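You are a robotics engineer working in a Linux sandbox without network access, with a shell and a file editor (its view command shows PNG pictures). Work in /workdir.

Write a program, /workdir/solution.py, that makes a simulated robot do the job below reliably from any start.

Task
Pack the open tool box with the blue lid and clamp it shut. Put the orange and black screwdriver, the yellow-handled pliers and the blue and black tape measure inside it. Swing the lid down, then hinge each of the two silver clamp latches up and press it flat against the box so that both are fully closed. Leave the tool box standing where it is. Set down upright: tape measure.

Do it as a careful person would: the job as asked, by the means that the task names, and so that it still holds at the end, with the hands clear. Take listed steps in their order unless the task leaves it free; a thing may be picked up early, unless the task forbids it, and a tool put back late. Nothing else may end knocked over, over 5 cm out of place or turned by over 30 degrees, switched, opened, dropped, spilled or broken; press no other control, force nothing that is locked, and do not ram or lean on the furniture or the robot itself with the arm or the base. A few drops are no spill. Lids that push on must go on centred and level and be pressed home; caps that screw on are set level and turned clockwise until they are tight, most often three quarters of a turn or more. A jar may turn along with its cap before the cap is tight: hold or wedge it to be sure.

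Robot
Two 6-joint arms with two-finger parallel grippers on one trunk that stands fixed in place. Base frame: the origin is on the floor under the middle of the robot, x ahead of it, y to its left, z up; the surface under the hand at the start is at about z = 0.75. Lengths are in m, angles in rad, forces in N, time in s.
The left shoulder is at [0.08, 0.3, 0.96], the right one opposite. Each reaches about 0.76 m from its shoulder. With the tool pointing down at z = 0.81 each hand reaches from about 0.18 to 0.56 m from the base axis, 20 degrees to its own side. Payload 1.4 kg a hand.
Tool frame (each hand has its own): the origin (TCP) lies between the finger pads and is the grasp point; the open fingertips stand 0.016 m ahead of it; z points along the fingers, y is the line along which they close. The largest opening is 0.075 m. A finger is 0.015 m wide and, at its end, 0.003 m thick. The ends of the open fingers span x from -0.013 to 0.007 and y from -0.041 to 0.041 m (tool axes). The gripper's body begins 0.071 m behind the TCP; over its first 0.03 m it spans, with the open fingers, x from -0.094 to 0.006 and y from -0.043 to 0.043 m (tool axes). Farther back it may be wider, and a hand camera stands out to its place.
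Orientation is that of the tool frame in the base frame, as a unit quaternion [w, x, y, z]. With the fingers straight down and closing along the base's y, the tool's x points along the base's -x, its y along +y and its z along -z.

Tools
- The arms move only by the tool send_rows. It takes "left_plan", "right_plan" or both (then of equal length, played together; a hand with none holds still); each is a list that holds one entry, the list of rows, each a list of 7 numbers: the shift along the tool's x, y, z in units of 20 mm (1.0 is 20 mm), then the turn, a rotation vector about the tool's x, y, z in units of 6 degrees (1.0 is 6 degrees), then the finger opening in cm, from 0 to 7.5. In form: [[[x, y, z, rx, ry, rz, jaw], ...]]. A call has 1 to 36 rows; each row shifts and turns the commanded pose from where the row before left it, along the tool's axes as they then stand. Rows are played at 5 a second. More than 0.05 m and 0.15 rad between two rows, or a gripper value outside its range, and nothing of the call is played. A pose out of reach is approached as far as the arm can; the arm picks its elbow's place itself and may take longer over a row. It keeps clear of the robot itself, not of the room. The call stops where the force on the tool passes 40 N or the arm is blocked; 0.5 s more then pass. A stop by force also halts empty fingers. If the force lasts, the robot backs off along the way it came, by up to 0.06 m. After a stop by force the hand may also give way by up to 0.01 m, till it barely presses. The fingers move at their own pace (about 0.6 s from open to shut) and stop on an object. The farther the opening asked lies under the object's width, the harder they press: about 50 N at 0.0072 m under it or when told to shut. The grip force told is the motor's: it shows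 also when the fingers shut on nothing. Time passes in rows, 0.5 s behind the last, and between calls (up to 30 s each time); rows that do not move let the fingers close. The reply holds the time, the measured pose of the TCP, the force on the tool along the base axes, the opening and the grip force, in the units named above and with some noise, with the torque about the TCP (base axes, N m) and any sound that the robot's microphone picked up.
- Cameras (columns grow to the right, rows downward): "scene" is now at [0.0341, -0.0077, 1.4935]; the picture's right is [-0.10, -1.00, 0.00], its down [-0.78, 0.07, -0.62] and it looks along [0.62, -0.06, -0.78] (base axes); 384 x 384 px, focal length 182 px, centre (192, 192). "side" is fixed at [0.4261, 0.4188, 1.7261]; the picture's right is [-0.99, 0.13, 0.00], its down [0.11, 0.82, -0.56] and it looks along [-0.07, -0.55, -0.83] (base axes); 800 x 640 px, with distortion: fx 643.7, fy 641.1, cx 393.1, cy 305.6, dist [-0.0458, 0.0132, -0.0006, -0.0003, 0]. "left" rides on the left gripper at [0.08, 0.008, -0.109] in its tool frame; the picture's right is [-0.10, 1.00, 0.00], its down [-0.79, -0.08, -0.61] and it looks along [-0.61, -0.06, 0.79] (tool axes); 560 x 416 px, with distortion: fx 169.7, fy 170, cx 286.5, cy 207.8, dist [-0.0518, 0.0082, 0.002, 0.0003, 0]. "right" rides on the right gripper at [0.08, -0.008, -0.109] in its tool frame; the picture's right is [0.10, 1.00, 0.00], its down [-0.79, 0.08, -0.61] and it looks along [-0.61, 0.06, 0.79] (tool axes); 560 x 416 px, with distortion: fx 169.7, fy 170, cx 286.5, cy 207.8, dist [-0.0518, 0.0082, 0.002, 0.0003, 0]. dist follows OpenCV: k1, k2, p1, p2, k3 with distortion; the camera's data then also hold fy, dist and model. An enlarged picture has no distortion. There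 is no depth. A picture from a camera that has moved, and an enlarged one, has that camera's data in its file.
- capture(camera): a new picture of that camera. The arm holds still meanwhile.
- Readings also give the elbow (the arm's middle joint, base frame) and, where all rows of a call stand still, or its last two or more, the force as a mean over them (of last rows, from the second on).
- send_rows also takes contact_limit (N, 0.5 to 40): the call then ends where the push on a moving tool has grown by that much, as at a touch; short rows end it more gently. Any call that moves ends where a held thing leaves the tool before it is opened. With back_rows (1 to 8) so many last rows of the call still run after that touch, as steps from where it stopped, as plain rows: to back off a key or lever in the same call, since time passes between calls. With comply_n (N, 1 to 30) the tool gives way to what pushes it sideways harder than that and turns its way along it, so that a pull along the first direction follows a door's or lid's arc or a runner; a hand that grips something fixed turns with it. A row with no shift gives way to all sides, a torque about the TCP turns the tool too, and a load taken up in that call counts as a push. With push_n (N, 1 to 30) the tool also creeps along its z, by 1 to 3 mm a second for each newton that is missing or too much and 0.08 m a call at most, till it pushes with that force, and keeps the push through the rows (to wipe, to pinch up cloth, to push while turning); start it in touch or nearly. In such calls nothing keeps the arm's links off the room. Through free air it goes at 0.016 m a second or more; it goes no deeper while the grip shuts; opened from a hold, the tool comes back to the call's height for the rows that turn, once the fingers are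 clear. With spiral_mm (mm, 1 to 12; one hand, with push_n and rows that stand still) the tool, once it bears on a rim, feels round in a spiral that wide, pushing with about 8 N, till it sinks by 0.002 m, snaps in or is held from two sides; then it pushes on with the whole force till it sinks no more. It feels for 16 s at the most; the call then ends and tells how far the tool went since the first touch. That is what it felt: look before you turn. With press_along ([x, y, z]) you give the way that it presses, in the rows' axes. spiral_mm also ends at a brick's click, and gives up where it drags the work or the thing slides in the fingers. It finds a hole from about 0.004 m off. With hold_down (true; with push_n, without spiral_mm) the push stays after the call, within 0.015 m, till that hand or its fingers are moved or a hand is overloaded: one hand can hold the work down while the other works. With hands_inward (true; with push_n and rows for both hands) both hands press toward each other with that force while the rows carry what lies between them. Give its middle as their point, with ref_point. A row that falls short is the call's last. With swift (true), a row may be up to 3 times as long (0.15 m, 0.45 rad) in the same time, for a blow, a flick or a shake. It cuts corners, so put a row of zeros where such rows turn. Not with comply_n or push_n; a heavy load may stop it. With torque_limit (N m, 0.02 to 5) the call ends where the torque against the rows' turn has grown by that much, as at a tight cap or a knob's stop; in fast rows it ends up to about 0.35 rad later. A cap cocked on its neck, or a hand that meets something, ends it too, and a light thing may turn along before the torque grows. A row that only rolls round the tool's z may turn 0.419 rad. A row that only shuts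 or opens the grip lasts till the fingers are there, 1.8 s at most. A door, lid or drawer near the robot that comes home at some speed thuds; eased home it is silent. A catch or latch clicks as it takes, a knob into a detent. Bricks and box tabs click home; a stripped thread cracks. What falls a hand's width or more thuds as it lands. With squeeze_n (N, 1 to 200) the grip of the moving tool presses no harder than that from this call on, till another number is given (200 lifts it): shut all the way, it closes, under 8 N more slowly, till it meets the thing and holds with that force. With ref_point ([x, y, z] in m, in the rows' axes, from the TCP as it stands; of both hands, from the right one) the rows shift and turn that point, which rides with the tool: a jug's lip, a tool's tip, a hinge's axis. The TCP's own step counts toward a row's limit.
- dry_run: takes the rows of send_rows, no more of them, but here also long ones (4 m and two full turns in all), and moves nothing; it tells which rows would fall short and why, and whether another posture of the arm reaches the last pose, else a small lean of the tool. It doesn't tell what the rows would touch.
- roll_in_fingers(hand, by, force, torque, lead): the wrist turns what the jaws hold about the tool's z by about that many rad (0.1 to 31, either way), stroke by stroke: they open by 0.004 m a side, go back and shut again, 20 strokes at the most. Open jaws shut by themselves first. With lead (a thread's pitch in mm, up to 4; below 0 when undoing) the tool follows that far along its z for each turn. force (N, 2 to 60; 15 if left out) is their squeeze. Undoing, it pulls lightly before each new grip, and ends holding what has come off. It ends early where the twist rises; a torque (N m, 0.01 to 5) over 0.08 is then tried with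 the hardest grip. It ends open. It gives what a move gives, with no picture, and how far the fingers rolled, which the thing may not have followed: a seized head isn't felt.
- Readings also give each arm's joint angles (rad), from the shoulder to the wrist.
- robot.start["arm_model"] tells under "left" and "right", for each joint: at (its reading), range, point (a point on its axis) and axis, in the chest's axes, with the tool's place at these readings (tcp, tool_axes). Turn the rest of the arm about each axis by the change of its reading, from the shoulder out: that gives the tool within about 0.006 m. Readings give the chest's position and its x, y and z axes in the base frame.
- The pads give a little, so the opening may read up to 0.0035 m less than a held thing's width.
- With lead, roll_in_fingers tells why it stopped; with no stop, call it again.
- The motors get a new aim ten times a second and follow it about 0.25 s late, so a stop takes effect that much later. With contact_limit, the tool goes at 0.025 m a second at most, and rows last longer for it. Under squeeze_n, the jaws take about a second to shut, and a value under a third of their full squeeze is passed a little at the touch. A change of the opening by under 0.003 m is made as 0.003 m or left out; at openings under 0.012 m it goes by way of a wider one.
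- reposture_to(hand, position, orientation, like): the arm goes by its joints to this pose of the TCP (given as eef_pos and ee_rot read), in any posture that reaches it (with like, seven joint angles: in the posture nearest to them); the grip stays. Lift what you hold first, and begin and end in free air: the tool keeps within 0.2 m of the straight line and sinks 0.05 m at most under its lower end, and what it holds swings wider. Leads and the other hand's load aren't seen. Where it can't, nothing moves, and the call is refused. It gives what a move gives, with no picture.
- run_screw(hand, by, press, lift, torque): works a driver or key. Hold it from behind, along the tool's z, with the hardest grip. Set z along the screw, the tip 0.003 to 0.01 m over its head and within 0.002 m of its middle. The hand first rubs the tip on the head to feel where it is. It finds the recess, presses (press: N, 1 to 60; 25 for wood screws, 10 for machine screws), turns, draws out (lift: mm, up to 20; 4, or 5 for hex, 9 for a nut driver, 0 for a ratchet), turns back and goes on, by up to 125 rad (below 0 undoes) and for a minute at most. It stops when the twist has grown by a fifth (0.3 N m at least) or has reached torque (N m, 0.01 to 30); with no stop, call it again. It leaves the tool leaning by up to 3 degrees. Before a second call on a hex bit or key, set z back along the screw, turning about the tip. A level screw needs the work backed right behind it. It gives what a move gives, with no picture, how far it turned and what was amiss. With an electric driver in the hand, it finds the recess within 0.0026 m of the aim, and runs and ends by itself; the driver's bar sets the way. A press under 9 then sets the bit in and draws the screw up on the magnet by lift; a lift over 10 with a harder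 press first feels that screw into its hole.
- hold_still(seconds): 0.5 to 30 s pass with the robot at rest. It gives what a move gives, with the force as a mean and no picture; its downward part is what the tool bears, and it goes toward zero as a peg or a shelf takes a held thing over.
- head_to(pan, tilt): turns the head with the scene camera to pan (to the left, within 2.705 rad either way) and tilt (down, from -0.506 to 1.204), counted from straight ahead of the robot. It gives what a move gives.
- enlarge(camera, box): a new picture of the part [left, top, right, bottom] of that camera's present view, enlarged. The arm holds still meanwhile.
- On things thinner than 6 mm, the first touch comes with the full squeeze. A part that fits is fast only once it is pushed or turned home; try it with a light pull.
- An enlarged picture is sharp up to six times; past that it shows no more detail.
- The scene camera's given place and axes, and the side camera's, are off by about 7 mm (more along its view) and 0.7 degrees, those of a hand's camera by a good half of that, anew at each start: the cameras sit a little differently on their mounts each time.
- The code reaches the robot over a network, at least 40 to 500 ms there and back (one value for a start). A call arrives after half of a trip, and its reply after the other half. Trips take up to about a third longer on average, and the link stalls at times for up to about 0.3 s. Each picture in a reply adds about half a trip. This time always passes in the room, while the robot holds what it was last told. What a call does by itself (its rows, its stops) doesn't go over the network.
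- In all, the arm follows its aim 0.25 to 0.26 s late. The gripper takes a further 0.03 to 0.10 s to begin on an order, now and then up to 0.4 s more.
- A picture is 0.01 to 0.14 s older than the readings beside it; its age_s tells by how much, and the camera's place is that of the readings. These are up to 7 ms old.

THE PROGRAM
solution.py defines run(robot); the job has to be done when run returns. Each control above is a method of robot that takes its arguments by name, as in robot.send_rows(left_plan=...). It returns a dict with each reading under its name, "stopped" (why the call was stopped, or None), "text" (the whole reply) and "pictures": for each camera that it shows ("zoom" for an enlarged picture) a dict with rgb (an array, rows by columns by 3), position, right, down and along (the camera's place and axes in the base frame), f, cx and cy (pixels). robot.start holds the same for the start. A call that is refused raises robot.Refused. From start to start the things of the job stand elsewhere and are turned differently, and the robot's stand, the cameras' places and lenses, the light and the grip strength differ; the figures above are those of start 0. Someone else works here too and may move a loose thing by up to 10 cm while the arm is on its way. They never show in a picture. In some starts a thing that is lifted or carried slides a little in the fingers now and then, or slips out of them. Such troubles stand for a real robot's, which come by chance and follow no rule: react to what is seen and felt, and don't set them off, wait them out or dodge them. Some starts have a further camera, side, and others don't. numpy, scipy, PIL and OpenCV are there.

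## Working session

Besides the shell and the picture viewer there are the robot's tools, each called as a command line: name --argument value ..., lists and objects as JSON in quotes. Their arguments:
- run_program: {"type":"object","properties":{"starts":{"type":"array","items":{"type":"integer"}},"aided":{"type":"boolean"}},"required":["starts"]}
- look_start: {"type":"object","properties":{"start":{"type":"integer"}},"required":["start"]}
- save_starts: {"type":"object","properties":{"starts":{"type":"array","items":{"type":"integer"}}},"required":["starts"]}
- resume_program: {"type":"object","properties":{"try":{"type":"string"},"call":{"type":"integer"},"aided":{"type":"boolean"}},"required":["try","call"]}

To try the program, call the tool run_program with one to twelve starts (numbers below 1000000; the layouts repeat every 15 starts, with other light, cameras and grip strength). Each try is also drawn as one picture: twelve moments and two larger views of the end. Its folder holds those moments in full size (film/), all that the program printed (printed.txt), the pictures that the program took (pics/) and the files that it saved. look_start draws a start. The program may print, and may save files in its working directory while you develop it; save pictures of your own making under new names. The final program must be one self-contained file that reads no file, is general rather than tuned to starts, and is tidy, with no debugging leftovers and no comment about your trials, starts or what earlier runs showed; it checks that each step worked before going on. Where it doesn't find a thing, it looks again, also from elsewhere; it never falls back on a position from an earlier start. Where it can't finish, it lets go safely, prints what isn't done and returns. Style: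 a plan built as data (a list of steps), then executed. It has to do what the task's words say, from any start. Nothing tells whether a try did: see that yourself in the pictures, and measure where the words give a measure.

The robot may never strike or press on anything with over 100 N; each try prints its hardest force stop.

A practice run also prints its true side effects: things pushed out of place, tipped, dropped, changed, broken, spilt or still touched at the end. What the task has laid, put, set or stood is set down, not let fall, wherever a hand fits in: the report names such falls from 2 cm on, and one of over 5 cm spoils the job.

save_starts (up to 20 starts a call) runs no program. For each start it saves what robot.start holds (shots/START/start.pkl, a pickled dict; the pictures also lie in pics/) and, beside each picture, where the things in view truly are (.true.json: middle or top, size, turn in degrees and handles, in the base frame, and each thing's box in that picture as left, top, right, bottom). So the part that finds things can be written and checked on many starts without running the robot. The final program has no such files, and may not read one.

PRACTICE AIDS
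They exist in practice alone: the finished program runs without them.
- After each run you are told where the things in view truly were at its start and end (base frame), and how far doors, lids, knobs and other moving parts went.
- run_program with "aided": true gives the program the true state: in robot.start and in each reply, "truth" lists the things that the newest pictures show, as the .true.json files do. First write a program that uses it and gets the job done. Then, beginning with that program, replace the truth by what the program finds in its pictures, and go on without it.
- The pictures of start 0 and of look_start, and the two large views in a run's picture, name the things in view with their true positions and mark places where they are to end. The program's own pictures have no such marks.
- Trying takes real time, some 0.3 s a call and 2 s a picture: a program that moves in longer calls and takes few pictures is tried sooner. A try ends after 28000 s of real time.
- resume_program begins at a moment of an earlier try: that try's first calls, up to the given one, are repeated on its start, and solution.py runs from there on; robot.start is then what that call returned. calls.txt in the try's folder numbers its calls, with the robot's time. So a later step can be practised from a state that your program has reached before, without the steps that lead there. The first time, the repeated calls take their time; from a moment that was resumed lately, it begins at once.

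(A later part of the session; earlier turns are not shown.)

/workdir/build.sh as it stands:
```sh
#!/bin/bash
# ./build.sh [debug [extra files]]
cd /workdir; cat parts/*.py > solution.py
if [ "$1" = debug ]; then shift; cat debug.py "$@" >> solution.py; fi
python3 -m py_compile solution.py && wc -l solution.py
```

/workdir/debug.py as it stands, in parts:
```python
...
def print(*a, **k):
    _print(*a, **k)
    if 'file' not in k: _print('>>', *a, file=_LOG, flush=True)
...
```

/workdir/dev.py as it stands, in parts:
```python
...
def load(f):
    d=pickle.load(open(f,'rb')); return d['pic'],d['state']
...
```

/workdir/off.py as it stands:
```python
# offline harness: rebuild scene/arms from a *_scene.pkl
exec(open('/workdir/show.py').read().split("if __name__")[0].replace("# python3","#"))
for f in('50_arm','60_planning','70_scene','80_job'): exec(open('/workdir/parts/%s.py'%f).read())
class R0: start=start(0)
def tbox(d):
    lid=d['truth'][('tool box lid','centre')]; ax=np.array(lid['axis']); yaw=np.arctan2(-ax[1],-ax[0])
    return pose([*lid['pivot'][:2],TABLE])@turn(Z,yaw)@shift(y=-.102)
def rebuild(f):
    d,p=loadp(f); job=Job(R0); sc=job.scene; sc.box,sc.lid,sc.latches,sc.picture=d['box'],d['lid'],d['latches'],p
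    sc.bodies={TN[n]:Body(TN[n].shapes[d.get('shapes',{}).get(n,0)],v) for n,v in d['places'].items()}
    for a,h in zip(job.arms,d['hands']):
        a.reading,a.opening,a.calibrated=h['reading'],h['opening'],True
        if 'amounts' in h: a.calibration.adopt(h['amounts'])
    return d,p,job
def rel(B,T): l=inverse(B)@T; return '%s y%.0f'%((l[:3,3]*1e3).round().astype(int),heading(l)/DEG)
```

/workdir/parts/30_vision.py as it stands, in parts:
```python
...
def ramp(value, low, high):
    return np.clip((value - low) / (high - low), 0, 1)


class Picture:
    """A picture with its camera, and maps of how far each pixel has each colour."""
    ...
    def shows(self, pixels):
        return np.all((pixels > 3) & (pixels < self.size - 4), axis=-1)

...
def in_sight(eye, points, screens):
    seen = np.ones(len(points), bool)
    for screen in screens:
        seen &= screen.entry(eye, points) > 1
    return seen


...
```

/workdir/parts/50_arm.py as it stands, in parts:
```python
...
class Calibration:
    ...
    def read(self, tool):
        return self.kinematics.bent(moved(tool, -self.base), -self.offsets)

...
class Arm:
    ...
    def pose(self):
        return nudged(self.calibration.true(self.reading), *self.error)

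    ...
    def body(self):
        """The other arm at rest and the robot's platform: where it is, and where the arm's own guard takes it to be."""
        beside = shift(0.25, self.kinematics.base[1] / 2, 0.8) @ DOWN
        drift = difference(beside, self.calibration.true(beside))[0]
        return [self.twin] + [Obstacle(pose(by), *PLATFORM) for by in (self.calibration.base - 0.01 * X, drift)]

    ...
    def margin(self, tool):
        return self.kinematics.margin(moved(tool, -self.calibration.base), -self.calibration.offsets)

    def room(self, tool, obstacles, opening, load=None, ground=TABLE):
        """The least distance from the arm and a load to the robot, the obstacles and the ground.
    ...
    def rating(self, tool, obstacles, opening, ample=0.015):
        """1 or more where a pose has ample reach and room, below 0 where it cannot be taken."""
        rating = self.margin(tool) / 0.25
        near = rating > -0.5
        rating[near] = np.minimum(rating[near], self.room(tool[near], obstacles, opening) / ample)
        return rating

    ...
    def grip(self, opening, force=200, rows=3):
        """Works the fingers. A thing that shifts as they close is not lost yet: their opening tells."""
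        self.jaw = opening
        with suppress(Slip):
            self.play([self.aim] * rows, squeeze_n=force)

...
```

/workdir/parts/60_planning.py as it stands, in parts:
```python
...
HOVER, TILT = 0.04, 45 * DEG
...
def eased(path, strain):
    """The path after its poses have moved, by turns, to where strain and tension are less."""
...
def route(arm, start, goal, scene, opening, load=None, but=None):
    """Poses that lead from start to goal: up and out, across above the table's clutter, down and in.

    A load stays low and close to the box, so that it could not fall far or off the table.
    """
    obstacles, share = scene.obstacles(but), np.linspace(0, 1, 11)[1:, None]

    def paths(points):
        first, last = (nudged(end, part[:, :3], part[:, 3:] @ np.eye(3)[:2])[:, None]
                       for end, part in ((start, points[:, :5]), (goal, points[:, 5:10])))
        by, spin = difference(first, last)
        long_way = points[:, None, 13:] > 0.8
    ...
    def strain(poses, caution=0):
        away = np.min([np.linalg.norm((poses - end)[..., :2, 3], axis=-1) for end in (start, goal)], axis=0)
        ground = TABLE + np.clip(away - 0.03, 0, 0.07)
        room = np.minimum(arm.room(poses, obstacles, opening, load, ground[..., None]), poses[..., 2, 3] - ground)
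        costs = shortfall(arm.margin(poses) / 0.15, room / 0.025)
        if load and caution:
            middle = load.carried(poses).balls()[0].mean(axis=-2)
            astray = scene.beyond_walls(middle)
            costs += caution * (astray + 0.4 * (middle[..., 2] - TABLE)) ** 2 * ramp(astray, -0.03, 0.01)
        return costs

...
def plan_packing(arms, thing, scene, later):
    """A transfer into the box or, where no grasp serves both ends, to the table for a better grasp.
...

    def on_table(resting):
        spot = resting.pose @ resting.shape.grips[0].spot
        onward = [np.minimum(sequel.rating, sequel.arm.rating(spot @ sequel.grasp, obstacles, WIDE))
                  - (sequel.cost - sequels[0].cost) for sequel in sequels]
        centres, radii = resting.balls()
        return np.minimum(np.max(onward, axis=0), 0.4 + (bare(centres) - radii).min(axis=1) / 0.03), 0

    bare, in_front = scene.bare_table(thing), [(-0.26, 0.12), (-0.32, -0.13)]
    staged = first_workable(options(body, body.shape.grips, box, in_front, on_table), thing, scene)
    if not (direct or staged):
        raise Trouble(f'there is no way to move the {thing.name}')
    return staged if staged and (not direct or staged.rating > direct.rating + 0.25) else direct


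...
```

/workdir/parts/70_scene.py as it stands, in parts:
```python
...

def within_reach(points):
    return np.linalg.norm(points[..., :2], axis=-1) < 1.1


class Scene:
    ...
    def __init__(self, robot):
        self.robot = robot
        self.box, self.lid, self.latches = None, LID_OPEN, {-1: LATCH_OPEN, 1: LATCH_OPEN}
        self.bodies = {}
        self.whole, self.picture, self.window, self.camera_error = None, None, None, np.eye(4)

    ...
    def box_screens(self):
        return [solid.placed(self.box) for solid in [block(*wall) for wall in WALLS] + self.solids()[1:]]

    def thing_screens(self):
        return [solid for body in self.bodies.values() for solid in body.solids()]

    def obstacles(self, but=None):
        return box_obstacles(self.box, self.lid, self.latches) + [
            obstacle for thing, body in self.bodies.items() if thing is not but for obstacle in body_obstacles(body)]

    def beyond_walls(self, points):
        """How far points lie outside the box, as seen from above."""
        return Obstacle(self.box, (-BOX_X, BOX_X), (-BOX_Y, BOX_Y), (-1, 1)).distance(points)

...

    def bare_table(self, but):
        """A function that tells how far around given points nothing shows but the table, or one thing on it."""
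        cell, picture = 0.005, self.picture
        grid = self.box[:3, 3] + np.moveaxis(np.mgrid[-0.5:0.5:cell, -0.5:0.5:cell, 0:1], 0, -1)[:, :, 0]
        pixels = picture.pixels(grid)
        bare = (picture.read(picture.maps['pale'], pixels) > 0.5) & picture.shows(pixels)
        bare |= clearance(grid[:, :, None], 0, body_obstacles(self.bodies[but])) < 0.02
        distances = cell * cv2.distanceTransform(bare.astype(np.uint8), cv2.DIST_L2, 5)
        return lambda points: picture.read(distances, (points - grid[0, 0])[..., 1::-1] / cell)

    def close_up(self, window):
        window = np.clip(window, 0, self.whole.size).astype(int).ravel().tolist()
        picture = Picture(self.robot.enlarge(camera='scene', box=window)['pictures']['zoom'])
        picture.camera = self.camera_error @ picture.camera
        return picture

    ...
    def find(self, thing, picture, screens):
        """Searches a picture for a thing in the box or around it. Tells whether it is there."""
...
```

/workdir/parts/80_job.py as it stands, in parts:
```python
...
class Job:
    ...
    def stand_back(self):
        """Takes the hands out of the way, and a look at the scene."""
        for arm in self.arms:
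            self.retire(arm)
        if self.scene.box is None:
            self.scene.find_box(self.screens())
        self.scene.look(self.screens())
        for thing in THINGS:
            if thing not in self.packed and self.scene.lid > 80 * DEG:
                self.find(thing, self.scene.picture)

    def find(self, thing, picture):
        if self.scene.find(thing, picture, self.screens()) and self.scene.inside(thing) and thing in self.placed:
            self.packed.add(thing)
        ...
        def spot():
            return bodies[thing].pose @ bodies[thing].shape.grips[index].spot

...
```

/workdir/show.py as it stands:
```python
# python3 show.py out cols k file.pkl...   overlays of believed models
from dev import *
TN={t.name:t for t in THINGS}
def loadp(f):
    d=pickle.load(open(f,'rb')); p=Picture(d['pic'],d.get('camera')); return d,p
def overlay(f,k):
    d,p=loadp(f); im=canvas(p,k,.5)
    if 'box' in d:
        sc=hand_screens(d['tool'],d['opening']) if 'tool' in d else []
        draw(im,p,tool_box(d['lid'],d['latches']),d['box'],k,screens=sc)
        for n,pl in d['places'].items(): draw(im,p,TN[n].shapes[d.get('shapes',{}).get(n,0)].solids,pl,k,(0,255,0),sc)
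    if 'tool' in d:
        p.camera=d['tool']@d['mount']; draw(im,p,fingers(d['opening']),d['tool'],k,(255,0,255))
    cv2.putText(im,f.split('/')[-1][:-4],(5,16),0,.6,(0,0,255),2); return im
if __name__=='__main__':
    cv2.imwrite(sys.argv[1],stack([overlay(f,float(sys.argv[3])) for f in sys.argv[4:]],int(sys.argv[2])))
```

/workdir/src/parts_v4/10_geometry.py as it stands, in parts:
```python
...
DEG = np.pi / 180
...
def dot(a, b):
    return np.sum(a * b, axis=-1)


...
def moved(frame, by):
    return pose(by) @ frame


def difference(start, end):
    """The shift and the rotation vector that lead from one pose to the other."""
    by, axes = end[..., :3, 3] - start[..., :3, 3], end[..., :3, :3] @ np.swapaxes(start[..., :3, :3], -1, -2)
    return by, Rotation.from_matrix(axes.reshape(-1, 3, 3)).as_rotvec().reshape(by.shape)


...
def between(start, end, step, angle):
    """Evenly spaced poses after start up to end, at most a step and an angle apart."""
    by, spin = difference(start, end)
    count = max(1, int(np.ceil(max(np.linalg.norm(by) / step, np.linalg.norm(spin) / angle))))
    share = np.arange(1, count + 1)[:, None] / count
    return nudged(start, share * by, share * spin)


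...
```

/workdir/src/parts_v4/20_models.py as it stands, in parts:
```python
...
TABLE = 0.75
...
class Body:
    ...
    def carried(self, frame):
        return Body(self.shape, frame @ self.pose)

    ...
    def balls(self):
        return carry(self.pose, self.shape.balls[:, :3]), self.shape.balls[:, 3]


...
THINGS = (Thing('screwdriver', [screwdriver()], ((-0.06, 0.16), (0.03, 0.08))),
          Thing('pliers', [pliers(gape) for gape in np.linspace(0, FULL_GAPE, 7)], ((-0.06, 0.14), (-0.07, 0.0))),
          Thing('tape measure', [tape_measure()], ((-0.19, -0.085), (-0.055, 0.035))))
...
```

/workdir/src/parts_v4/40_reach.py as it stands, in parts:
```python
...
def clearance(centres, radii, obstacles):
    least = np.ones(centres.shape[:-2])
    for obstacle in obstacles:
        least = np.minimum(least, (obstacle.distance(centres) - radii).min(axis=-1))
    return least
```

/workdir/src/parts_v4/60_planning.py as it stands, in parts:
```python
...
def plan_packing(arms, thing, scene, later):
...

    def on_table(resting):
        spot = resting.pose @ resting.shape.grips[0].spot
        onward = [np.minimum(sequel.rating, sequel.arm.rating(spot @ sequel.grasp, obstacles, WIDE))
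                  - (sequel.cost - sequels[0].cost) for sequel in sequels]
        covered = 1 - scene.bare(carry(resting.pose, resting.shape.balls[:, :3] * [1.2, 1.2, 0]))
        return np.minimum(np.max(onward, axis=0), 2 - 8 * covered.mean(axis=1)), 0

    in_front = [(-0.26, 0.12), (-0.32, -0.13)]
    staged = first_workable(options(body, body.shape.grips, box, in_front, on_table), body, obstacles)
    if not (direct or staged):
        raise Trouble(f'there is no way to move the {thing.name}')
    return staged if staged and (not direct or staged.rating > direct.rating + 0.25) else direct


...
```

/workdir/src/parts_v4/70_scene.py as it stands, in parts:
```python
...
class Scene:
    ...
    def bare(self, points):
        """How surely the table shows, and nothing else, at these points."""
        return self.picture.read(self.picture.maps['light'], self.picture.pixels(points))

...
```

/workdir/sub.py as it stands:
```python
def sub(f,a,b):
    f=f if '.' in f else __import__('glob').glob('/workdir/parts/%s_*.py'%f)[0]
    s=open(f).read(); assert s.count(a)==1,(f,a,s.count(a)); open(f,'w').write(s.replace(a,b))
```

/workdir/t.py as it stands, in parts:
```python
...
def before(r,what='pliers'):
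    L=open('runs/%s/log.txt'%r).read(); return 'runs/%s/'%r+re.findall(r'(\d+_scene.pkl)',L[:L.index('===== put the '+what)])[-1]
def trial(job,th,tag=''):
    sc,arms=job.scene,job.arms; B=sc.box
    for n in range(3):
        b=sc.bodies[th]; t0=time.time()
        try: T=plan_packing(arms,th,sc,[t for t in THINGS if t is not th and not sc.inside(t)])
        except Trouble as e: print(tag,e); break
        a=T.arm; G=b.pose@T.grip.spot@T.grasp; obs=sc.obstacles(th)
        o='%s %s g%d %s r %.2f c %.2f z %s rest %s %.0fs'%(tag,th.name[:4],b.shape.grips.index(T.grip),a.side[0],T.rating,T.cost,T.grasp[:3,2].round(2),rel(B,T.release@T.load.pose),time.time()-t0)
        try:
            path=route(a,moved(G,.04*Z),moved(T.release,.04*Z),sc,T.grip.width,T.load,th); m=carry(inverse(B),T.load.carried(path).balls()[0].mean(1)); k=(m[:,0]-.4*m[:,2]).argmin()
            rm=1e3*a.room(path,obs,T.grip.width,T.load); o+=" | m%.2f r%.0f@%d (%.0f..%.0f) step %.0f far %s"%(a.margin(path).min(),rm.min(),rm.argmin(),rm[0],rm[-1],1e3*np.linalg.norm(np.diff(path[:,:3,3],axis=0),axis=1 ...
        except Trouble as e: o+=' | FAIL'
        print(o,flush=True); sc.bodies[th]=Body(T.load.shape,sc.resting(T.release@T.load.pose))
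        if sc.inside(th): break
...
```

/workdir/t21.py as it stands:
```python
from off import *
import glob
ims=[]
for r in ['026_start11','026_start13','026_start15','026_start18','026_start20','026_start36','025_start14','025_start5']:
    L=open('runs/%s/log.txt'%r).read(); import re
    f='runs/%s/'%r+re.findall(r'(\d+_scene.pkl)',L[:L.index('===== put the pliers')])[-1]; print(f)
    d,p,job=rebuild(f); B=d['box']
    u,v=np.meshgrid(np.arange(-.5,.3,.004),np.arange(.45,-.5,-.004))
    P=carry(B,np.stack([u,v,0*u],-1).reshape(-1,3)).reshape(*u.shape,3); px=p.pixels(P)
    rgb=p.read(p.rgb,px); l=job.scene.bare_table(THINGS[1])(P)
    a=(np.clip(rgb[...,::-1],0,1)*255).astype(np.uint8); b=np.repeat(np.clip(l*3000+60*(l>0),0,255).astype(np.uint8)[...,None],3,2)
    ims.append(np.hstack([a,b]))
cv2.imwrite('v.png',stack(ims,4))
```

```bash
cd /workdir; cat > e1.py <<'EOF'
from sub import sub
sub('60', "((12, 40), (24, 25), (48, 10))", "((12, 100), (24, 50), (48, 10))")
sub('60', '''    def judge(points):
''', '''    def there_and_above(tool, *others):
        return arm.rating(np.array([tool, moved(tool, HOVER * Z)]), obstacles, *others).min(axis=0)

    def judge(points):
''')
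sub('60', "ratings = [arm.rating(release, obstacles, grip.loose),", "ratings = [there_and_above(release, grip.loose),")
sub('60', "ratings.append(arm.rating(body.pose @ grip.spot @ grasp, obstacles, grip.opening, ample))", "ratings.append(there_and_above(body.pose @ grip.spot @ grasp, grip.opening, ample))")
EOF
python3 e1.py; ./build.sh debug
export OMP_NUM_THREADS=1 OPENBLAS_NUM_THREADS=1; (python3 t.py 026_start15 026_start18 026_start36 025_start5 024_start6 026_start36:screw 026_start18:tape > a.txt 2>&1 &  python3 t.py 026_start11 026_start20 025_start14 026_start13 025_start21 025_start14:tape 024_start6:tape > b.txt 2>&1; wait); cat a.txt b.txt
```

```text
1721 solution.py
start15 plie g2 l r 1.00 c 0.75 z [-0.2   0.33 -0.92] rest [-252 -143    7] y138 25s | m0.45 r20@7 (28..23) step 74 far [-273   71  114]
start15 plie g0 r r 1.23 c 0.17 z [-0.11 -0.07 -0.99] rest [ 22 -15   4] y161 3s | m0.33 r22@3 (33..28) step 69 far [-232 -136  109]
start18 plie g1 l r 0.49 c 1.27 z [-0.2   0.16 -0.97] rest [-244 -270    0] y150 20s | m0.62 r22@6 (31..44) step 59 far [-320    2  107]
start18 plie g0 l r 0.85 c 1.06 z [-0.7   0.08 -0.71] rest [  5 -18   4] y-175 3s | m0.21 r13@19 (53..13) step 40 far [-215 -143  142]
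start36 plie g1 r r 0.43 c 2.15 z [-0.52  0.37 -0.76] rest [ 116 -251    5] y-134 28s | m0.23 r12@19 (34..12) step 58 far [-304   64  145]
start36 plie g0 r r 1.24 c 0.16 z [-0.42  0.04 -0.91] rest [ 20 -18   4] y180 2s | m0.65 r23@4 (28..26) step 82 far [ 37 -37 149]
start5 plie g1 l r 0.84 c 0.82 z [-0.18  0.28 -0.94] rest [-242 -281    0] y164 20s | m0.40 r22@6 (32..25) step 59 far [-295   91  111]
start5 plie g0 r r 0.78 c 0.72 z [ 0.52  0.03 -0.85] rest [  9 -15   7] y-9 3s | m0.17 r16@19 (33..16) step 37 far [-200 -120  160]
start6 plie g1 r r 0.37 c 2.38 z [-0.54  0.13 -0.83] rest [ -23 -316    3] y126 26s | m0.19 r28@19 (31..28) step 49 far [-318   77  143]
start6 plie g0 r r 0.73 c 0.58 z [-0.34 -0.04 -0.94] rest [ 18 -40   7] y-175 3s | m0.44 r19@19 (28..19) step 64 far [-14 -65 173]
start36 scre g0 l r 0.35 c 1.70 z [ 0.55  0.48 -0.69] rest [20 49  4] y-5 13s | m0.21 r19@19 (26..19) step 55 far [-232 -110  123]
start18 tape g0 l r 0.98 c 0.55 z [-0.33  0.32 -0.89] rest [-135  -23    4] y-180 5s | m0.29 r21@19 (28..21) step 59 far [-235    6  167]
start11 plie g1 l r 0.73 c 0.89 z [-0.15  0.14 -0.98] rest [-213 -265    0] y157 26s | m0.43 r24@6 (31..27) step 65 far [-299   86  117]
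start11 plie g0 r r 0.66 c 0.71 z [ 0.25  0.02 -0.97] rest [  8 -23   4] y-2 3s | m0.23 r17@19 (32..17) step 54 far [-196 -116  158]
start20 plie g1 l r 0.91 c 0.75 z [-0.22  0.29 -0.93] rest [-236 -273    2] y174 20s | m0.35 r16@7 (30..22) step 85 far [-300   47  102]
start20 plie g0 r r 0.95 c 0.59 z [ 0.52  0.04 -0.85] rest [  8 -13   8] y-16 3s | m0.19 r18@19 (29..18) step 47 far [-203 -102  174]
start14 plie g2 l r 0.59 c 1.26 z [-0.19  0.32 -0.93] rest [-255 -173    1] y-66 21s | m0.27 r23@6 (27..31) step 40 far [-266  -21  112]
start14 plie g0 r r 0.67 c 1.27 z [-0.69  0.   -0.72] rest [ 26 -10   5] y-172 3s | m0.20 r11@19 (33..11) step 65 far [-245 -122  110]
start13 plie g1 l r 0.50 c 1.44 z [ 0.23  0.34 -0.91] rest [ -22 -316    3] y-110 26s | m0.29 r20@19 (33..20) step 47 far [-297   55  134]
start13 plie g0 r r 0.48 c 1.76 z [-0.58 -0.07 -0.81] rest [ 78 -20   4] y-176 21s | m0.21 r11@19 (49..11) step 83 far [ -20 -131  152]
start21 plie g1 r r 0.41 c 1.72 z [-0.54  0.13 -0.83] rest [  38 -292    4] y179 27s | m0.21 r29@6 (32..44) step 55 far [-309   69  142]
start21 plie g0 r r 1.30 c 0.10 z [-0.14 -0.03 -0.99] rest [ 11 -14   4] y-179 3s | m0.25 r24@1 (41..25) step 52 far [  31 -130  162]
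start14 tape g1 l r 1.35 c 0.58 z [-0.41  0.35 -0.84] rest [-130  -21    4] y-179 4s | m0.45 r26@19 (31..26) step 44 far [-247    3  166]
start6 tape g0 r r 1.38 c 0.10 z [-0.01  0.34 -0.94] rest [-135   -7    4] y177 5s | m0.26 r21@19 (29..21) step 71 far [-245  -16  147]
```

```bash
cd /workdir; cat > e1.py <<'EOF'
from sub import sub
p='parts/70_scene.py'; s=open(p).read()
a=s.index('    def bare_table('); b=s.index('    def close_up(')
s=s[:a]+'''    def chart_table(self):
        """Maps how far each point is from where the table ends or something unknown shows on it."""
        grid = np.moveaxis(np.mgrid[0:1.2:CELL, -0.8:0.8:CELL, TABLE:1], 0, -1)[:, :, 0]
        picture, pixels = self.picture, self.picture.pixels(grid)
        hidden = ~in_sight(picture.eye, grid.reshape(-1, 3), self.box_screens() + self.thing_screens())
        shaded = cv2.dilate(hidden.reshape(grid.shape[:2]).astype(np.uint8), np.ones((7, 7))) > 0
        pale = (picture.read(picture.maps['pale'], pixels) > 0.5) & picture.shows(pixels)
        table = pale | shaded | (self.beyond_walls(grid) < 0.08)
        self.chart = CELL * cv2.distanceTransform(table.astype(np.uint8), cv2.DIST_L2, 5)

    def table_around(self, points):
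        return Picture.read(self.chart, (points[..., 1::-1] + [0.8, 0]) / CELL)

'''+s[b:]
open(p,'w').write(s)
sub('70','''def within_reach(points):''','''CELL = 0.005


def within_reach(points):''')
sub('70','''        self.bodies = {}
''','''        self.bodies, self.chart = {}, None
''')
sub('80','''                self.find(thing, self.scene.picture)

''','''                self.find(thing, self.scene.picture)
        self.scene.chart_table()

''')
sub('60',"0.4 + (bare(centres) - radii).min(axis=1) / 0.03), 0","(scene.table_around(centres) - radii).min(axis=1) / 0.03), 0")
sub('60',"    bare, in_front = scene.bare_table(thing), [(-0.26, 0.12), (-0.32, -0.13)]","    in_front = [(-0.26, 0.12), (-0.32, -0.13)]")
sub('60','''            astray = scene.beyond_walls(middle)
            costs += caution * (astray + 0.4 * (middle[..., 2] - TABLE)) ** 2 * ramp(astray, -0.03, 0.01)
''','''            bounce = 0.07 + 0.25 * (middle[..., 2] - TABLE)
            costs += caution * np.maximum(bounce - scene.table_around(middle), 0) ** 2
''')
sub('60',"((12, 100), (24, 50), (48, 10))","((12, 600), (24, 300), (48, 100))")
sub('60',"A load stays low and close to the box, so that it could not fall far or off the table.","A load keeps away from the table's edge, so that it could not fall to the floor.")
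EOF
python3 e1.py; ./build.sh debug; sed -i 's/^    return d,p,job/    sc.chart_table(); return d,p,job/' off.py; sed -i 's/job.scene.bare_table(THINGS\[1\])(P)/job.scene.table_around(P)/' t21.py; python3 t21.py >/dev/null
export OMP_NUM_THREADS=1 OPENBLAS_NUM_THREADS=1; (python3 t.py 026_start15 026_start18 026_start36 025_start5 024_start6  026_start18:tape > a.txt 2>&1 &  python3 t.py 026_start11 026_start20 025_start14 026_start13 025_start21  024_start6:tape > b.txt 2>&1; wait); cat a.txt b.txt
```

```text
1728 solution.py
start15 plie g2 l r 0.88 c 0.99 z [-0.21  0.35 -0.91] rest [-241 -146    5] y143 25s | m0.35 r12@19 (33..12) step 62 far [-292   72  116]
start15 plie g0 r r 1.05 c 0.26 z [-0.2  -0.04 -0.98] rest [20 -8  5] y162 3s | m0.35 r28@19 (33..28) step 27 far [-241 -144  135]
start18 plie g1 l r 0.77 c 0.99 z [-0.19  0.18 -0.96] rest [-259 -153    7] y85 21s | m0.56 r26@6 (36..28) step 56 far [-315  109  117]
start18 plie g0 r r 0.64 c 1.14 z [ 0.69  0.06 -0.73] rest [ 7 -8  5] y11 3s | m0.20 r10@19 (31..10) step 37 far [-238 -135  149]
start36 plie g0 l r 0.17 c 3.58 z [ 0.06  0.06 -1.  ] rest [-53 -84   8] y-88 29s | m0.29 r3@19 (34..3) step 62 far [-247   39  148]
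start5 plie g1 l r 0.81 c 0.86 z [-0.16  0.29 -0.94] rest [-118 -294    4] y-125 20s | m0.30 r23@19 (33..23) step 65 far [-267   64  126]
start5 plie g0 r r 0.68 c 0.94 z [ 0.37 -0.03 -0.93] rest [  9 -12   8] y-12 2s | m0.20 r12@19 (35..12) step 30 far [-113 -298   65]
start6 plie g0 l r 0.14 c 3.29 z [ 0.23  0.04 -0.97] rest [-49 -83   8] y-86 31s | m0.30 r2@19 (35..2) step 61 far [-246   40  159]
start18 tape g0 l r 0.97 c 0.48 z [-0.37  0.32 -0.87] rest [-132  -29    4] y179 4s | m0.28 r24@19 (31..24) step 37 far [-242   -9  171]
start11 plie g1 l r 0.73 c 0.90 z [-0.14  0.15 -0.98] rest [-213 -265    0] y153 24s | m0.40 r27@6 (35..36) step 54 far [-307   93  120]
start11 plie g0 r r 0.72 c 0.75 z [ 0.38 -0.06 -0.92] rest [  8 -25   4] y-7 3s | m0.21 r19@19 (48..19) step 35 far [-206 -202  116]
start20 plie g1 l r 0.95 c 0.73 z [-0.18  0.3  -0.94] rest [-107 -310    6] y-130 20s | m0.37 r23@19 (34..23) step 68 far [-281   81  110]
start20 plie g0 r r 0.80 c 0.69 z [ 0.38  0.06 -0.92] rest [ 11 -11   8] y-15 2s | m0.20 r14@19 (35..14) step 31 far [-101 -306   57]
start14 plie g2 l r 0.56 c 1.25 z [-0.19  0.33 -0.92] rest [-124 -304    0] y-79 19s | m0.31 r26@5 (33..40) step 50 far [-255   44  140]
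start14 plie g0 r r 0.72 c 1.52 z [-0.71 -0.02 -0.71] rest [ 24 -12   4] y-173 3s | m0.22 r11@19 (35..11) step 39 far [-111 -258  124]
start13 plie g2 l r 0.47 c 1.39 z [-0.11  0.25 -0.96] rest [-121 -289    2] y-77 22s | m0.31 r22@19 (33..22) step 53 far [-262   79  124]
start13 plie g0 r r 0.60 c 1.31 z [-0.62 -0.02 -0.79] rest [ 83 -16   4] y-175 3s | m0.22 r12@19 (34..12) step 32 far [-101 -277   90]
start21 plie g0 l r 0.16 c 3.38 z [ 0.24  0.03 -0.97] rest [-39 -83   9] y-88 31s | m0.28 r2@19 (34..2) step 56 far [-251   67  135]
start6 tape g0 r r 1.39 c 0.10 z [-0.01  0.34 -0.94] rest [-135  -10    4] y-178 5s | m0.33 r21@19 (31..21) step 33 far [-249   -4  157]
```

View /workdir/v.png

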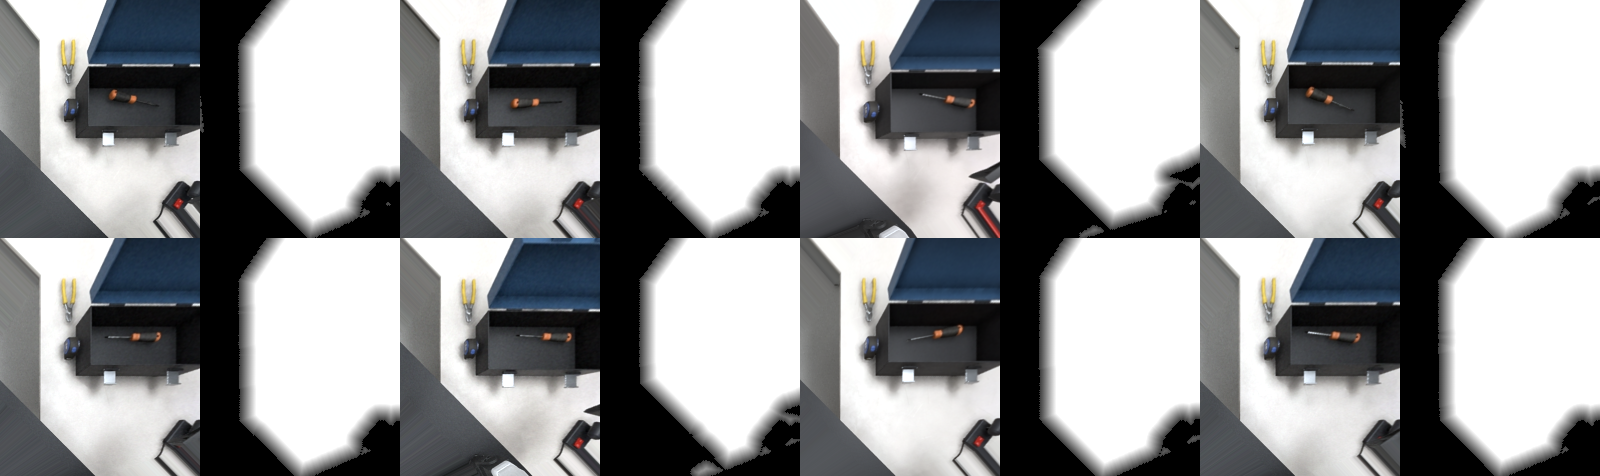

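```bash
cd /workdir; cat > e1.py <<'EOF'
from sub import sub
sub('60',"(scene.table_around(centres) - radii).min(axis=1) / 0.03), 0","0.4 + (scene.table_around(centres) - radii).min(axis=1) / 0.03), 0")
sub('60',"""        return 1.2 + clearance(centres, radii, reserved) / 0.02, 40 * dot(off_berth, off_berth)
""","""        within = -(scene.beyond_walls(centres) + radii).max(axis=1)
        rating = np.minimum(1.2 + clearance(centres, radii, reserved) / 0.02, within / 0.015)
        return rating, 40 * dot(off_berth, off_berth)
""")
sub('60',"""        long_way = points[:, None, 13:] > 0.8
""","""        long_way, turned = points[:, None, 13:14] > 0.8, share ** np.exp(points[:, None, 14:])
""")
sub('60',"points[:, None, 10:13], share * spin)","points[:, None, 10:13], turned * spin)")
sub('60',"    def strain(poses, caution=0):","    def strain(poses):")
sub('60',"        if load and caution:","        if load:")
sub('60',"eased(path, partial(strain, caution=caution))","eased(path, strain)")
sub('60',"(0, 0.12), (0, 1)]","(0, 0.12), (0, 1), (-1.2, 1.2)]")
sub('60',"((12, 600), (24, 300), (48, 100))","((24 if load else 12, 600), (24, 300), (48, 100))")
EOF
python3 e1.py; ./build.sh debug
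export OMP_NUM_THREADS=1 OPENBLAS_NUM_THREADS=1; (python3 t.py 026_start15 026_start18 026_start36 025_start5 024_start6  026_start18:tape > a.txt 2>&1 &  python3 t.py 026_start11 026_start20 025_start14 026_start13 025_start21  024_start6:tape > b.txt 2>&1; wait); cat a.txt b.txt
```

```text
1730 solution.py
start15 plie g2 l r 1.07 c 0.77 z [-0.2   0.34 -0.92] rest [-247 -148    5] y145 29s | m0.37 r17@19 (34..17) step 53 far [-269   52  125]
start15 plie g0 r r 1.27 c 0.10 z [-0.22 -0.02 -0.97] rest [21 -9  6] y163 4s | m0.34 r28@19 (33..28) step 27 far [-234 -149  133]
start18 plie g2 l r 0.66 c 1.13 z [-0.17  0.34 -0.93] rest [-222 -224    2] y-73 22s | m0.34 r26@7 (33..29) step 63 far [-257   41  136]
start18 plie g0 l r 0.80 c 1.18 z [ 0.71  0.01 -0.71] rest [  1 -15   4] y5 4s | m0.21 r14@19 (34..14) step 33 far [-220 -205  119]
start36 plie g2 r r 0.07 c 2.80 z [-0.59  0.37 -0.72] rest [  77 -265    0] y-62 35s | m0.20 r21@19 (30..21) step 55 far [-254   36  153]
start36 plie g0 r r 1.10 c 0.11 z [-0.03  0.   -1.  ] rest [ 28 -22   4] y165 3s | m0.34 r25@19 (37..25) step 28 far [ 31 -69 177]
start5 plie g1 l r 0.84 c 0.82 z [-0.24  0.26 -0.93] rest [-241 -276    0] y164 23s | m0.57 r22@19 (35..22) step 54 far [-294   80  123]
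start5 plie g0 r r 0.83 c 0.80 z [ 0.51  0.05 -0.86] rest [  7 -15   7] y-14 4s | m0.21 r16@19 (51..16) step 39 far [-231 -266   68]
start6 plie g1 r r 0.40 c 2.27 z [-0.54  0.14 -0.83] rest [ -19 -314    2] y133 35s | FAIL
start6 plie g0 r r 0.75 c 0.58 z [-0.31 -0.04 -0.95] rest [ 15 -38   6] y177 3s | m0.29 r19@19 (48..19) step 25 far [ -3 -99 169]
start18 tape g0 l r 0.98 c 0.49 z [-0.37  0.32 -0.87] rest [-133  -27    4] y179 5s | m0.40 r23@19 (31..23) step 31 far [-253   10  146]
start11 plie g1 l r 0.74 c 0.86 z [-0.13  0.13 -0.98] rest [-217 -263    0] y155 25s | m0.39 r27@5 (35..33) step 53 far [-296   85  120]
start11 plie g0 r r 0.76 c 0.57 z [ 0.38 -0.02 -0.92] rest [  7 -26   4] y-1 4s | m0.23 r18@19 (50..18) step 35 far [-201 -254   58]
start20 plie g1 l r 0.92 c 0.74 z [-0.21  0.29 -0.93] rest [-232 -263    1] y176 22s | m0.62 r26@19 (34..26) step 59 far [-295   84  128]
start20 plie g0 r r 0.90 c 0.64 z [ 0.49 -0.03 -0.87] rest [  8 -13   8] y-13 4s | m0.21 r17@19 (54..17) step 33 far [-219 -259   60]
start14 plie g2 l r 0.44 c 1.48 z [-0.18  0.33 -0.93] rest [-206 -254    1] y-75 22s | m0.30 r24@19 (32..24) step 56 far [-257   40  138]
start14 plie g0 l r 0.62 c 1.35 z [ 0.7   0.05 -0.72] rest [  4 -30   7] y13 4s | m0.20 r10@19 (35..10) step 32 far [-212 -234  102]
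start13 plie g2 l r 0.48 c 1.37 z [-0.14  0.25 -0.96] rest [-190 -207    2] y-180 22s | m0.38 r6@19 (34..6) step 76 far [-265   67  117]
start13 plie g0 r r 0.48 c 1.44 z [-0.23  0.06 -0.97] rest [ 86 -13   7] y178 27s | m0.12 r10@19 (32..10) step 37 far [-172 -214   57]
start21 plie g0 l r 0.18 c 6.01 z [-0.23  0.09 -0.97] rest [-51 -34   9] y-145 33s | m0.06 r8@19 (31..8) step 51 far [-251   45  139]
start6 tape g0 r r 1.39 c 0.10 z [-0.01  0.34 -0.94] rest [-134  -12    4] y179 6s | m0.39 r22@19 (33..22) step 34 far [-247  -10  162]
```

```bash
cd /workdir; python3 - <<'EOF'
from sub import sub
sub('60',"staged.rating > direct.rating + 0.25","staged.cost + 0.7 < direct.cost")
EOF
cat > t22.py <<'EOF'
from t import *
import off
for arg in sys.argv[1:]:
    d,p,job=rebuild(before(arg)); sc,arms=job.scene,job.arms; B=sc.box; th=THINGS[1]
    old=off.first_workable
    def fw(tr,thing,scene):
        for T in tr[:6]:
            if T.rating<-1: continue
            b=scene.bodies[thing]; G=b.pose@T.grip.spot@T.grasp; obs=scene.obstacles(thing); a=T.arm; c,r=T.load.carried(T.release).balls(); H=moved(T.release,.04*Z); cb,rb=a.kinematics.balls(H,T.grip.loose)
            print('  ',arg,a.side[0],b.shape.grips.index(T.grip),'r %.2f c %.2f'%(T.rating,T.cost),rel(B,T.release@T.load.pose),'pick m %.2f room %.0f %.0f'%(a.margin(G),1e3*a.room(G,obs,T.grip.opening),1e3*a.room(moved(G,.04*Z),obs,T.grip.opening)),'put m %.2f %.2f room %.0f %.0f'%(a.margin(T.release),a.margin(moved(T.release,.12*Z)),1e3*a.room(T.release,obs,T.grip.loose),1e3*a.room(H,obs,T.grip.loose)),'body',[round(1e3*float(clearance(cb,rb,[o]))) for o in a.body],'table %.0f'%(1e3*(scene.table_around(c[None])-r).min()))
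        print(); return None
    off.first_workable=fw
    print(arg,rel(B,sc.bodies[th].pose),[ (a.calibration.base*1e3).round() for a in arms],[(a.calibration.offsets/DEG).round() for a in arms])
    try: plan_packing(arms,th,sc,THINGS[2:])
    except Trouble: pass
    off.first_workable=old
EOF
export OMP_NUM_THREADS=1 OPENBLAS_NUM_THREADS=1; (python3 t22.py 026_start36 024_start6 > a.txt 2>&1 &  python3 t22.py 025_start21 026_start13 > b.txt 2>&1; wait); cat a.txt b.txt
```

```text
026_start36 [-229  192    0] y-89 [array([-9., -5., -0.]), array([-0., -7.,  1.])] [array([-0.,  0.,  0.,  2.,  1., -0.]), array([-0.,  0.,  0.,  3., -1., -2.])]
   026_start36 l 0 r -0.08 c 3.08 [ 12 -24   9] y18 pick m -0.02 room 19 8 put m 0.27 0.07 room 14 14 body [100, 172, 172] table 238
   026_start36 r 0 r -0.51 c 4.23 [  9 -16   4] y176 pick m -0.08 room -7 -13 put m 0.89 0.55 room 15 19 body [358, 223, 229] table 243
   026_start36 l 0 r -0.29 c 6.51 [-53 -11   7] y-56 pick m 0.53 room 10 10 put m -0.04 -0.04 room -4 -3 body [84, 194, 195] table 218

   026_start36 l 1 r 0.75 c 1.58 [-120 -214    4] y-50 pick m 0.19 room 22 12 put m 0.83 0.57 room 16 16 body [16, 16, 16] table 51
   026_start36 r 1 r 0.43 c 2.08 [  40 -318    3] y173 pick m 0.14 room 6 19 put m 0.53 0.71 room 35 37 body [544, 37, 43] table 29
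   026_start36 l 2 r 0.10 c 2.79 [-221 -144    6] y146 pick m 1.07 room 28 18 put m 0.46 0.16 room 16 19 body [19, 19, 19] table 36
   026_start36 r 2 r 0.07 c 2.83 [  53 -310    0] y166 pick m 0.21 room 1 1 put m 0.75 0.71 room 31 60 body [566, 92, 97] table 23
   026_start36 l 0 r 0.23 c 2.87 [-135 -226    3] y-36 pick m 0.06 room 14 3 put m 0.90 0.64 room 9 9 body [14, 9, 9] table 38
   026_start36 l 1 r -0.24 c 3.39 [-260 -154    1] y106 pick m 0.80 room 20 19 put m 0.52 0.23 room 15 15 body [21, 15, 15] table -9

024_start6 [-230  195    0] y-89 [array([12., -2.,  3.]), array([24.,  5.,  1.])] [array([-1.,  1.,  0.,  2.,  1., -1.]), array([-0.,  0.,  0.,  3., -1., -2.])]
   024_start6 l 0 r -0.11 c 4.29 [  4 -40   8] y9 pick m -0.03 room 24 13 put m 0.25 0.05 room 5 5 body [98, 150, 150] table 227
   024_start6 r 0 r -0.53 c 5.08 [ 11 -47   6] y178 pick m -0.09 room -7 -11 put m 0.66 0.28 room 6 7 body [360, 213, 215] table 239
   024_start6 l 0 r -0.22 c 7.23 [-29 -14   8] y-56 pick m 0.41 room 9 9 put m -0.03 -0.03 room -3 -2 body [80, 175, 176] table 243

   024_start6 r 1 r 0.36 c 2.30 [  20 -315    3] y124 pick m 0.13 room 5 6 put m 0.84 0.61 room 33 35 body [537, 127, 131] table 39
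   024_start6 l 1 r 0.52 c 2.31 [-113 -230    5] y-64 pick m 0.16 room 21 11 put m 0.80 0.56 room 16 16 body [16, 21, 19] table 44
   024_start6 l 2 r 0.18 c 2.70 [-260 -130    1] y136 pick m 0.99 room 17 17 put m 0.56 0.19 room 10 11 body [66, 15, 13] table 7
   024_start6 r 2 r 0.16 c 3.10 [  32 -250    0] y-48 pick m 0.30 room 3 2 put m 0.41 0.41 room 25 65 body [592, 100, 104] table 73
   024_start6 l 0 r -0.08 c 3.32 [-251 -144    0] y134 pick m 0.51 room 13 13 put m 0.42 0.11 room 10 10 body [20, 11, 10] table 26
   024_start6 l 0 r 0.06 c 3.51 [-128 -234    1] y-34 pick m 0.01 room 12 2 put m 0.79 0.54 room 9 9 body [9, 15, 13] table 36

025_start21 [-229  197    0] y-89 [array([10., -5., -3.]), array([18.,  3.,  0.])] [array([-0., -0., -0.,  3.,  1., -0.]), array([-1., -0.,  1.,  3., -1., -2.])]
   025_start21 l 0 r -0.13 c 3.24 [  9 -22   9] y17 pick m -0.03 room 23 13 put m 0.28 0.07 room 14 14 body [108, 158, 155] table 238
   025_start21 r 0 r -0.56 c 4.16 [  9 -15   4] y-177 pick m -0.08 room -8 -8 put m 1.03 0.66 room 18 18 body [363, 215, 219] table 260
   025_start21 l 0 r -0.35 c 6.59 [-53 -11   7] y-58 pick m 0.39 room 11 11 put m -0.00 -0.00 room -5 -4 body [86, 184, 181] table 219

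   025_start21 l 1 r 0.66 c 1.68 [-117 -231    4] y-61 pick m 0.17 room 28 18 put m 0.79 0.51 room 15 14 body [14, 17, 15] table 42
   025_start21 r 1 r 0.42 c 1.71 [  38 -235    0] y-167 pick m 0.14 room 6 7 put m 0.58 0.78 room 24 36 body [523, 63, 67] table 70
   025_start21 r 2 r 0.14 c 2.64 [  45 -295    0] y-63 pick m 0.31 room 2 2 put m 0.47 0.52 room 24 64 body [600, 71, 72] table 42
   025_start21 l 2 r 0.12 c 2.71 [-220 -144    5] y147 pick m 1.11 room 32 22 put m 0.52 0.21 room 15 19 body [27, 22, 19] table 37
   025_start21 l 1 r -0.06 c 3.02 [-259 -147    5] y109 pick m 0.88 room 17 17 put m 0.47 0.14 room 14 19 body [20, 23, 20] table -9
   025_start21 l 0 r 0.03 c 3.11 [-134 -218    4] y-35 pick m 0.01 room 11 1 put m 0.89 0.62 room 9 10 body [12, 12, 10] table 42

026_start13 [-230  197    0] y-90 [array([21.,  4.,  3.]), array([-2., 13.,  4.])] [array([ 1., -0.,  1.,  2.,  3.,  0.]), array([ 0.,  1., -0., -1.,  2., -2.])]
   026_start13 l 0 r -0.47 c 11.37 [-65 -25   8] y-58 pick m 0.30 room 7 7 put m 0.08 0.08 room -7 8 body [139, 186, 189] table 206

   026_start13 l 2 r 0.49 c 1.32 [-192 -199    5] y-179 pick m 0.48 room 25 20 put m 0.46 0.19 room 21 40 body [52, 56, 58] table 55
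   026_start13 l 1 r 0.49 c 1.39 [ -17 -307    5] y-113 pick m 0.90 room 44 51 put m 0.32 0.16 room 20 21 body [21, 45, 47] table 94
   026_start13 l 0 r 0.32 c 2.14 [-164 -251    0] y171 pick m 0.53 room 5 5 put m 0.45 0.19 room 20 23 body [46, 46, 47] table 55
   026_start13 l 1 r 0.49 c 2.34 [-141 -213    1] y-78 pick m 0.13 room 11 8 put m 1.02 0.75 room 35 37 body [60, 37, 38] table 94
   026_start13 l 0 r -0.50 c 4.46 [-209 -245    0] y-53 pick m -0.13 room -23 -24 put m 0.74 0.39 room 22 22 body [56, 22, 23] table 56
   026_start13 l 2 r -0.50 c 4.90 [-240 -174    0] y-27 pick m -0.13 room -50 -51 put m 0.63 0.27 room 24 31 body [82, 72, 73] table 8
```

```bash
cd /workdir; cat > t24.py <<'EOF'
from t import *
import off
for arg in sys.argv[1:]:
    d,p,job=rebuild(before(arg)); sc,arms=job.scene,job.arms; B=sc.box; th=THINGS[1]
    old=off.first_workable; keep=[]
    def fw(tr,thing,scene): keep.append(tr); return None
    off.first_workable=fw
    try: plan_packing(arms,th,sc,THINGS[2:])
    except Trouble: pass
    off.first_workable=old; oe=off.eased
    for T in keep[1][:2]:
        a=T.arm; G=sc.bodies[th].pose@T.grip.spot@T.grasp; print(arg,a.side,'%.2f'%T.cost,rel(B,T.release@T.load.pose))
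        for nm,s,g,w,L,but in (('in',a.rest,moved(G,.04*Z),T.grip.opening,None,None),)*2+(('carry',moved(G,.04*Z),moved(T.release,.04*Z),T.grip.width,T.load,th),)*3:
            o=[]
            def es(path,strain):
                r=oe(path,strain); P=np.concatenate([between(*e,.01,.05) for e in zip(r,r[1:])]); rm=a.room(P,sc.obstacles(but),w,L); m=a.margin(P)
                o.append('m%.2f@%.1f r%.0f@%.1f step %.0f/%.0f'%(m.min(),m.argmin()/len(P),rm.min()*1e3,rm.argmin()/len(P),*(np.linalg.norm(difference(r[:-1],r[1:]),axis=2).max(1)*[1e3,57]))); return r
            off.eased=es
            try: route(a,s,g,sc,w,L,but); print('  ',nm,'ok',o)
            except Trouble: print('  ',nm,'FAIL',o)
            off.eased=oe
EOF
export OMP_NUM_THREADS=1 OPENBLAS_NUM_THREADS=1; (python3 t24.py 026_start36 024_start6 > a.txt 2>&1 &  python3 t24.py 025_start21 > b.txt 2>&1; wait); cat a.txt b.txt
```

```text
026_start36 left 1.58 [-120 -214    4] y-50
   in ok ['m0.19@1.0 r12@1.0 step 26/11']
   in ok ['m0.19@1.0 r12@1.0 step 26/11']
   carry FAIL ['m0.20@0.0 r-18@1.0 step 59/10', 'm0.19@0.0 r-18@1.0 step 59/12', 'm0.20@0.0 r-17@1.0 step 63/10']
   carry FAIL ['m0.20@0.0 r-18@1.0 step 65/8', 'm0.19@0.0 r-18@1.0 step 61/8', 'm0.19@0.0 r-18@1.0 step 60/11']
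   carry FAIL ['m0.19@0.0 r-18@1.0 step 64/7', 'm0.19@0.0 r-18@1.0 step 57/12', 'm0.19@0.0 r-17@1.0 step 66/7']
026_start36 right 2.08 [  40 -318    3] y173
   in ok ['m0.11@1.0 r19@1.0 step 46/6']
   in ok ['m0.11@1.0 r19@1.0 step 43/5']
   carry FAIL ['m0.14@0.0 r-9@0.2 step 92/12', 'm0.14@0.0 r-11@0.2 step 100/10', 'm0.15@0.0 r-14@0.2 step 92/15']
   carry FAIL ['m0.14@0.0 r-10@0.2 step 94/13', 'm0.14@0.0 r-9@0.2 step 79/13', 'm0.15@0.0 r-9@0.2 step 90/13']
   carry FAIL ['m0.14@0.0 r-19@0.2 step 93/14', 'm0.14@0.0 r-10@0.2 step 87/12', 'm0.14@0.0 r-10@0.2 step 87/11']
024_start6 left 2.02 [-130 -231    0] y-53
   in ok ['m0.17@1.0 r10@1.0 step 31/11']
   in ok ['m0.17@1.0 r10@1.0 step 28/10']
   carry FAIL ['m0.18@0.0 r-17@0.9 step 73/14', 'm0.18@0.0 r-8@0.9 step 70/10', 'm0.18@0.0 r-8@0.9 step 71/11']
   carry FAIL ['m0.18@0.0 r-18@0.9 step 78/11', 'm0.18@0.0 r-16@0.9 step 75/13', 'm0.18@0.0 r-8@0.9 step 73/9']
   carry FAIL ['m0.18@0.0 r-19@0.9 step 73/13', 'm0.18@0.0 r-10@0.9 step 70/10', 'm0.18@0.0 r-11@0.9 step 70/11']
024_start6 right 2.36 [  66 -296    0] y-90
   in ok ['m0.14@1.0 r20@1.0 step 44/5']
   in ok ['m0.14@1.0 r20@1.0 step 45/6']
   carry ok ['m0.17@0.0 r-10@0.2 step 99/6', 'm0.17@0.0 r-12@0.3 step 103/11', 'm0.16@0.0 r22@0.3 step 59/8']
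   carry ok ['m0.16@0.0 r-10@0.2 step 93/9', 'm0.17@0.0 r-9@0.2 step 87/9', 'm0.18@0.0 r8@0.3 step 68/7']
   carry ok ['m0.17@0.0 r-13@0.3 step 93/11', 'm0.16@0.0 r-11@0.3 step 96/7', 'm0.17@0.0 r17@0.3 step 59/6']
025_start21 left 1.68 [-117 -231    4] y-61
   in ok ['m0.17@1.0 r18@1.0 step 25/10']
   in ok ['m0.17@1.0 r18@1.0 step 28/11']
   carry FAIL ['m0.18@0.0 r-22@1.0 step 62/10', 'm0.18@0.0 r-22@1.0 step 61/10', 'm0.18@0.0 r-19@1.0 step 60/11']
   carry FAIL ['m0.19@0.0 r-22@1.0 step 60/12', 'm0.18@0.0 r-22@1.0 step 63/10', 'm0.18@0.0 r-22@1.0 step 68/7']
   carry FAIL ['m0.18@0.0 r-22@1.0 step 66/7', 'm0.18@0.0 r-22@1.0 step 65/12', 'm0.18@0.0 r-22@1.0 step 63/9']
025_start21 right 1.71 [  38 -235    0] y-167
   in ok ['m0.10@1.0 r7@1.0 step 46/6']
   in ok ['m0.10@1.0 r7@1.0 step 43/7']
   carry ok ['m0.13@0.0 r-12@0.3 step 91/12', 'm0.14@0.0 r1@0.3 step 74/11']
   carry ok ['m0.13@0.0 r-18@0.2 step 110/12', 'm0.14@0.0 r-2@0.3 step 72/15', 'm0.13@0.0 r10@0.3 step 60/10']
   carry ok ['m0.13@0.0 r-12@0.2 step 101/10', 'm0.13@0.0 r-10@0.2 step 84/12', 'm0.13@0.0 r6@0.3 step 65/11']
```

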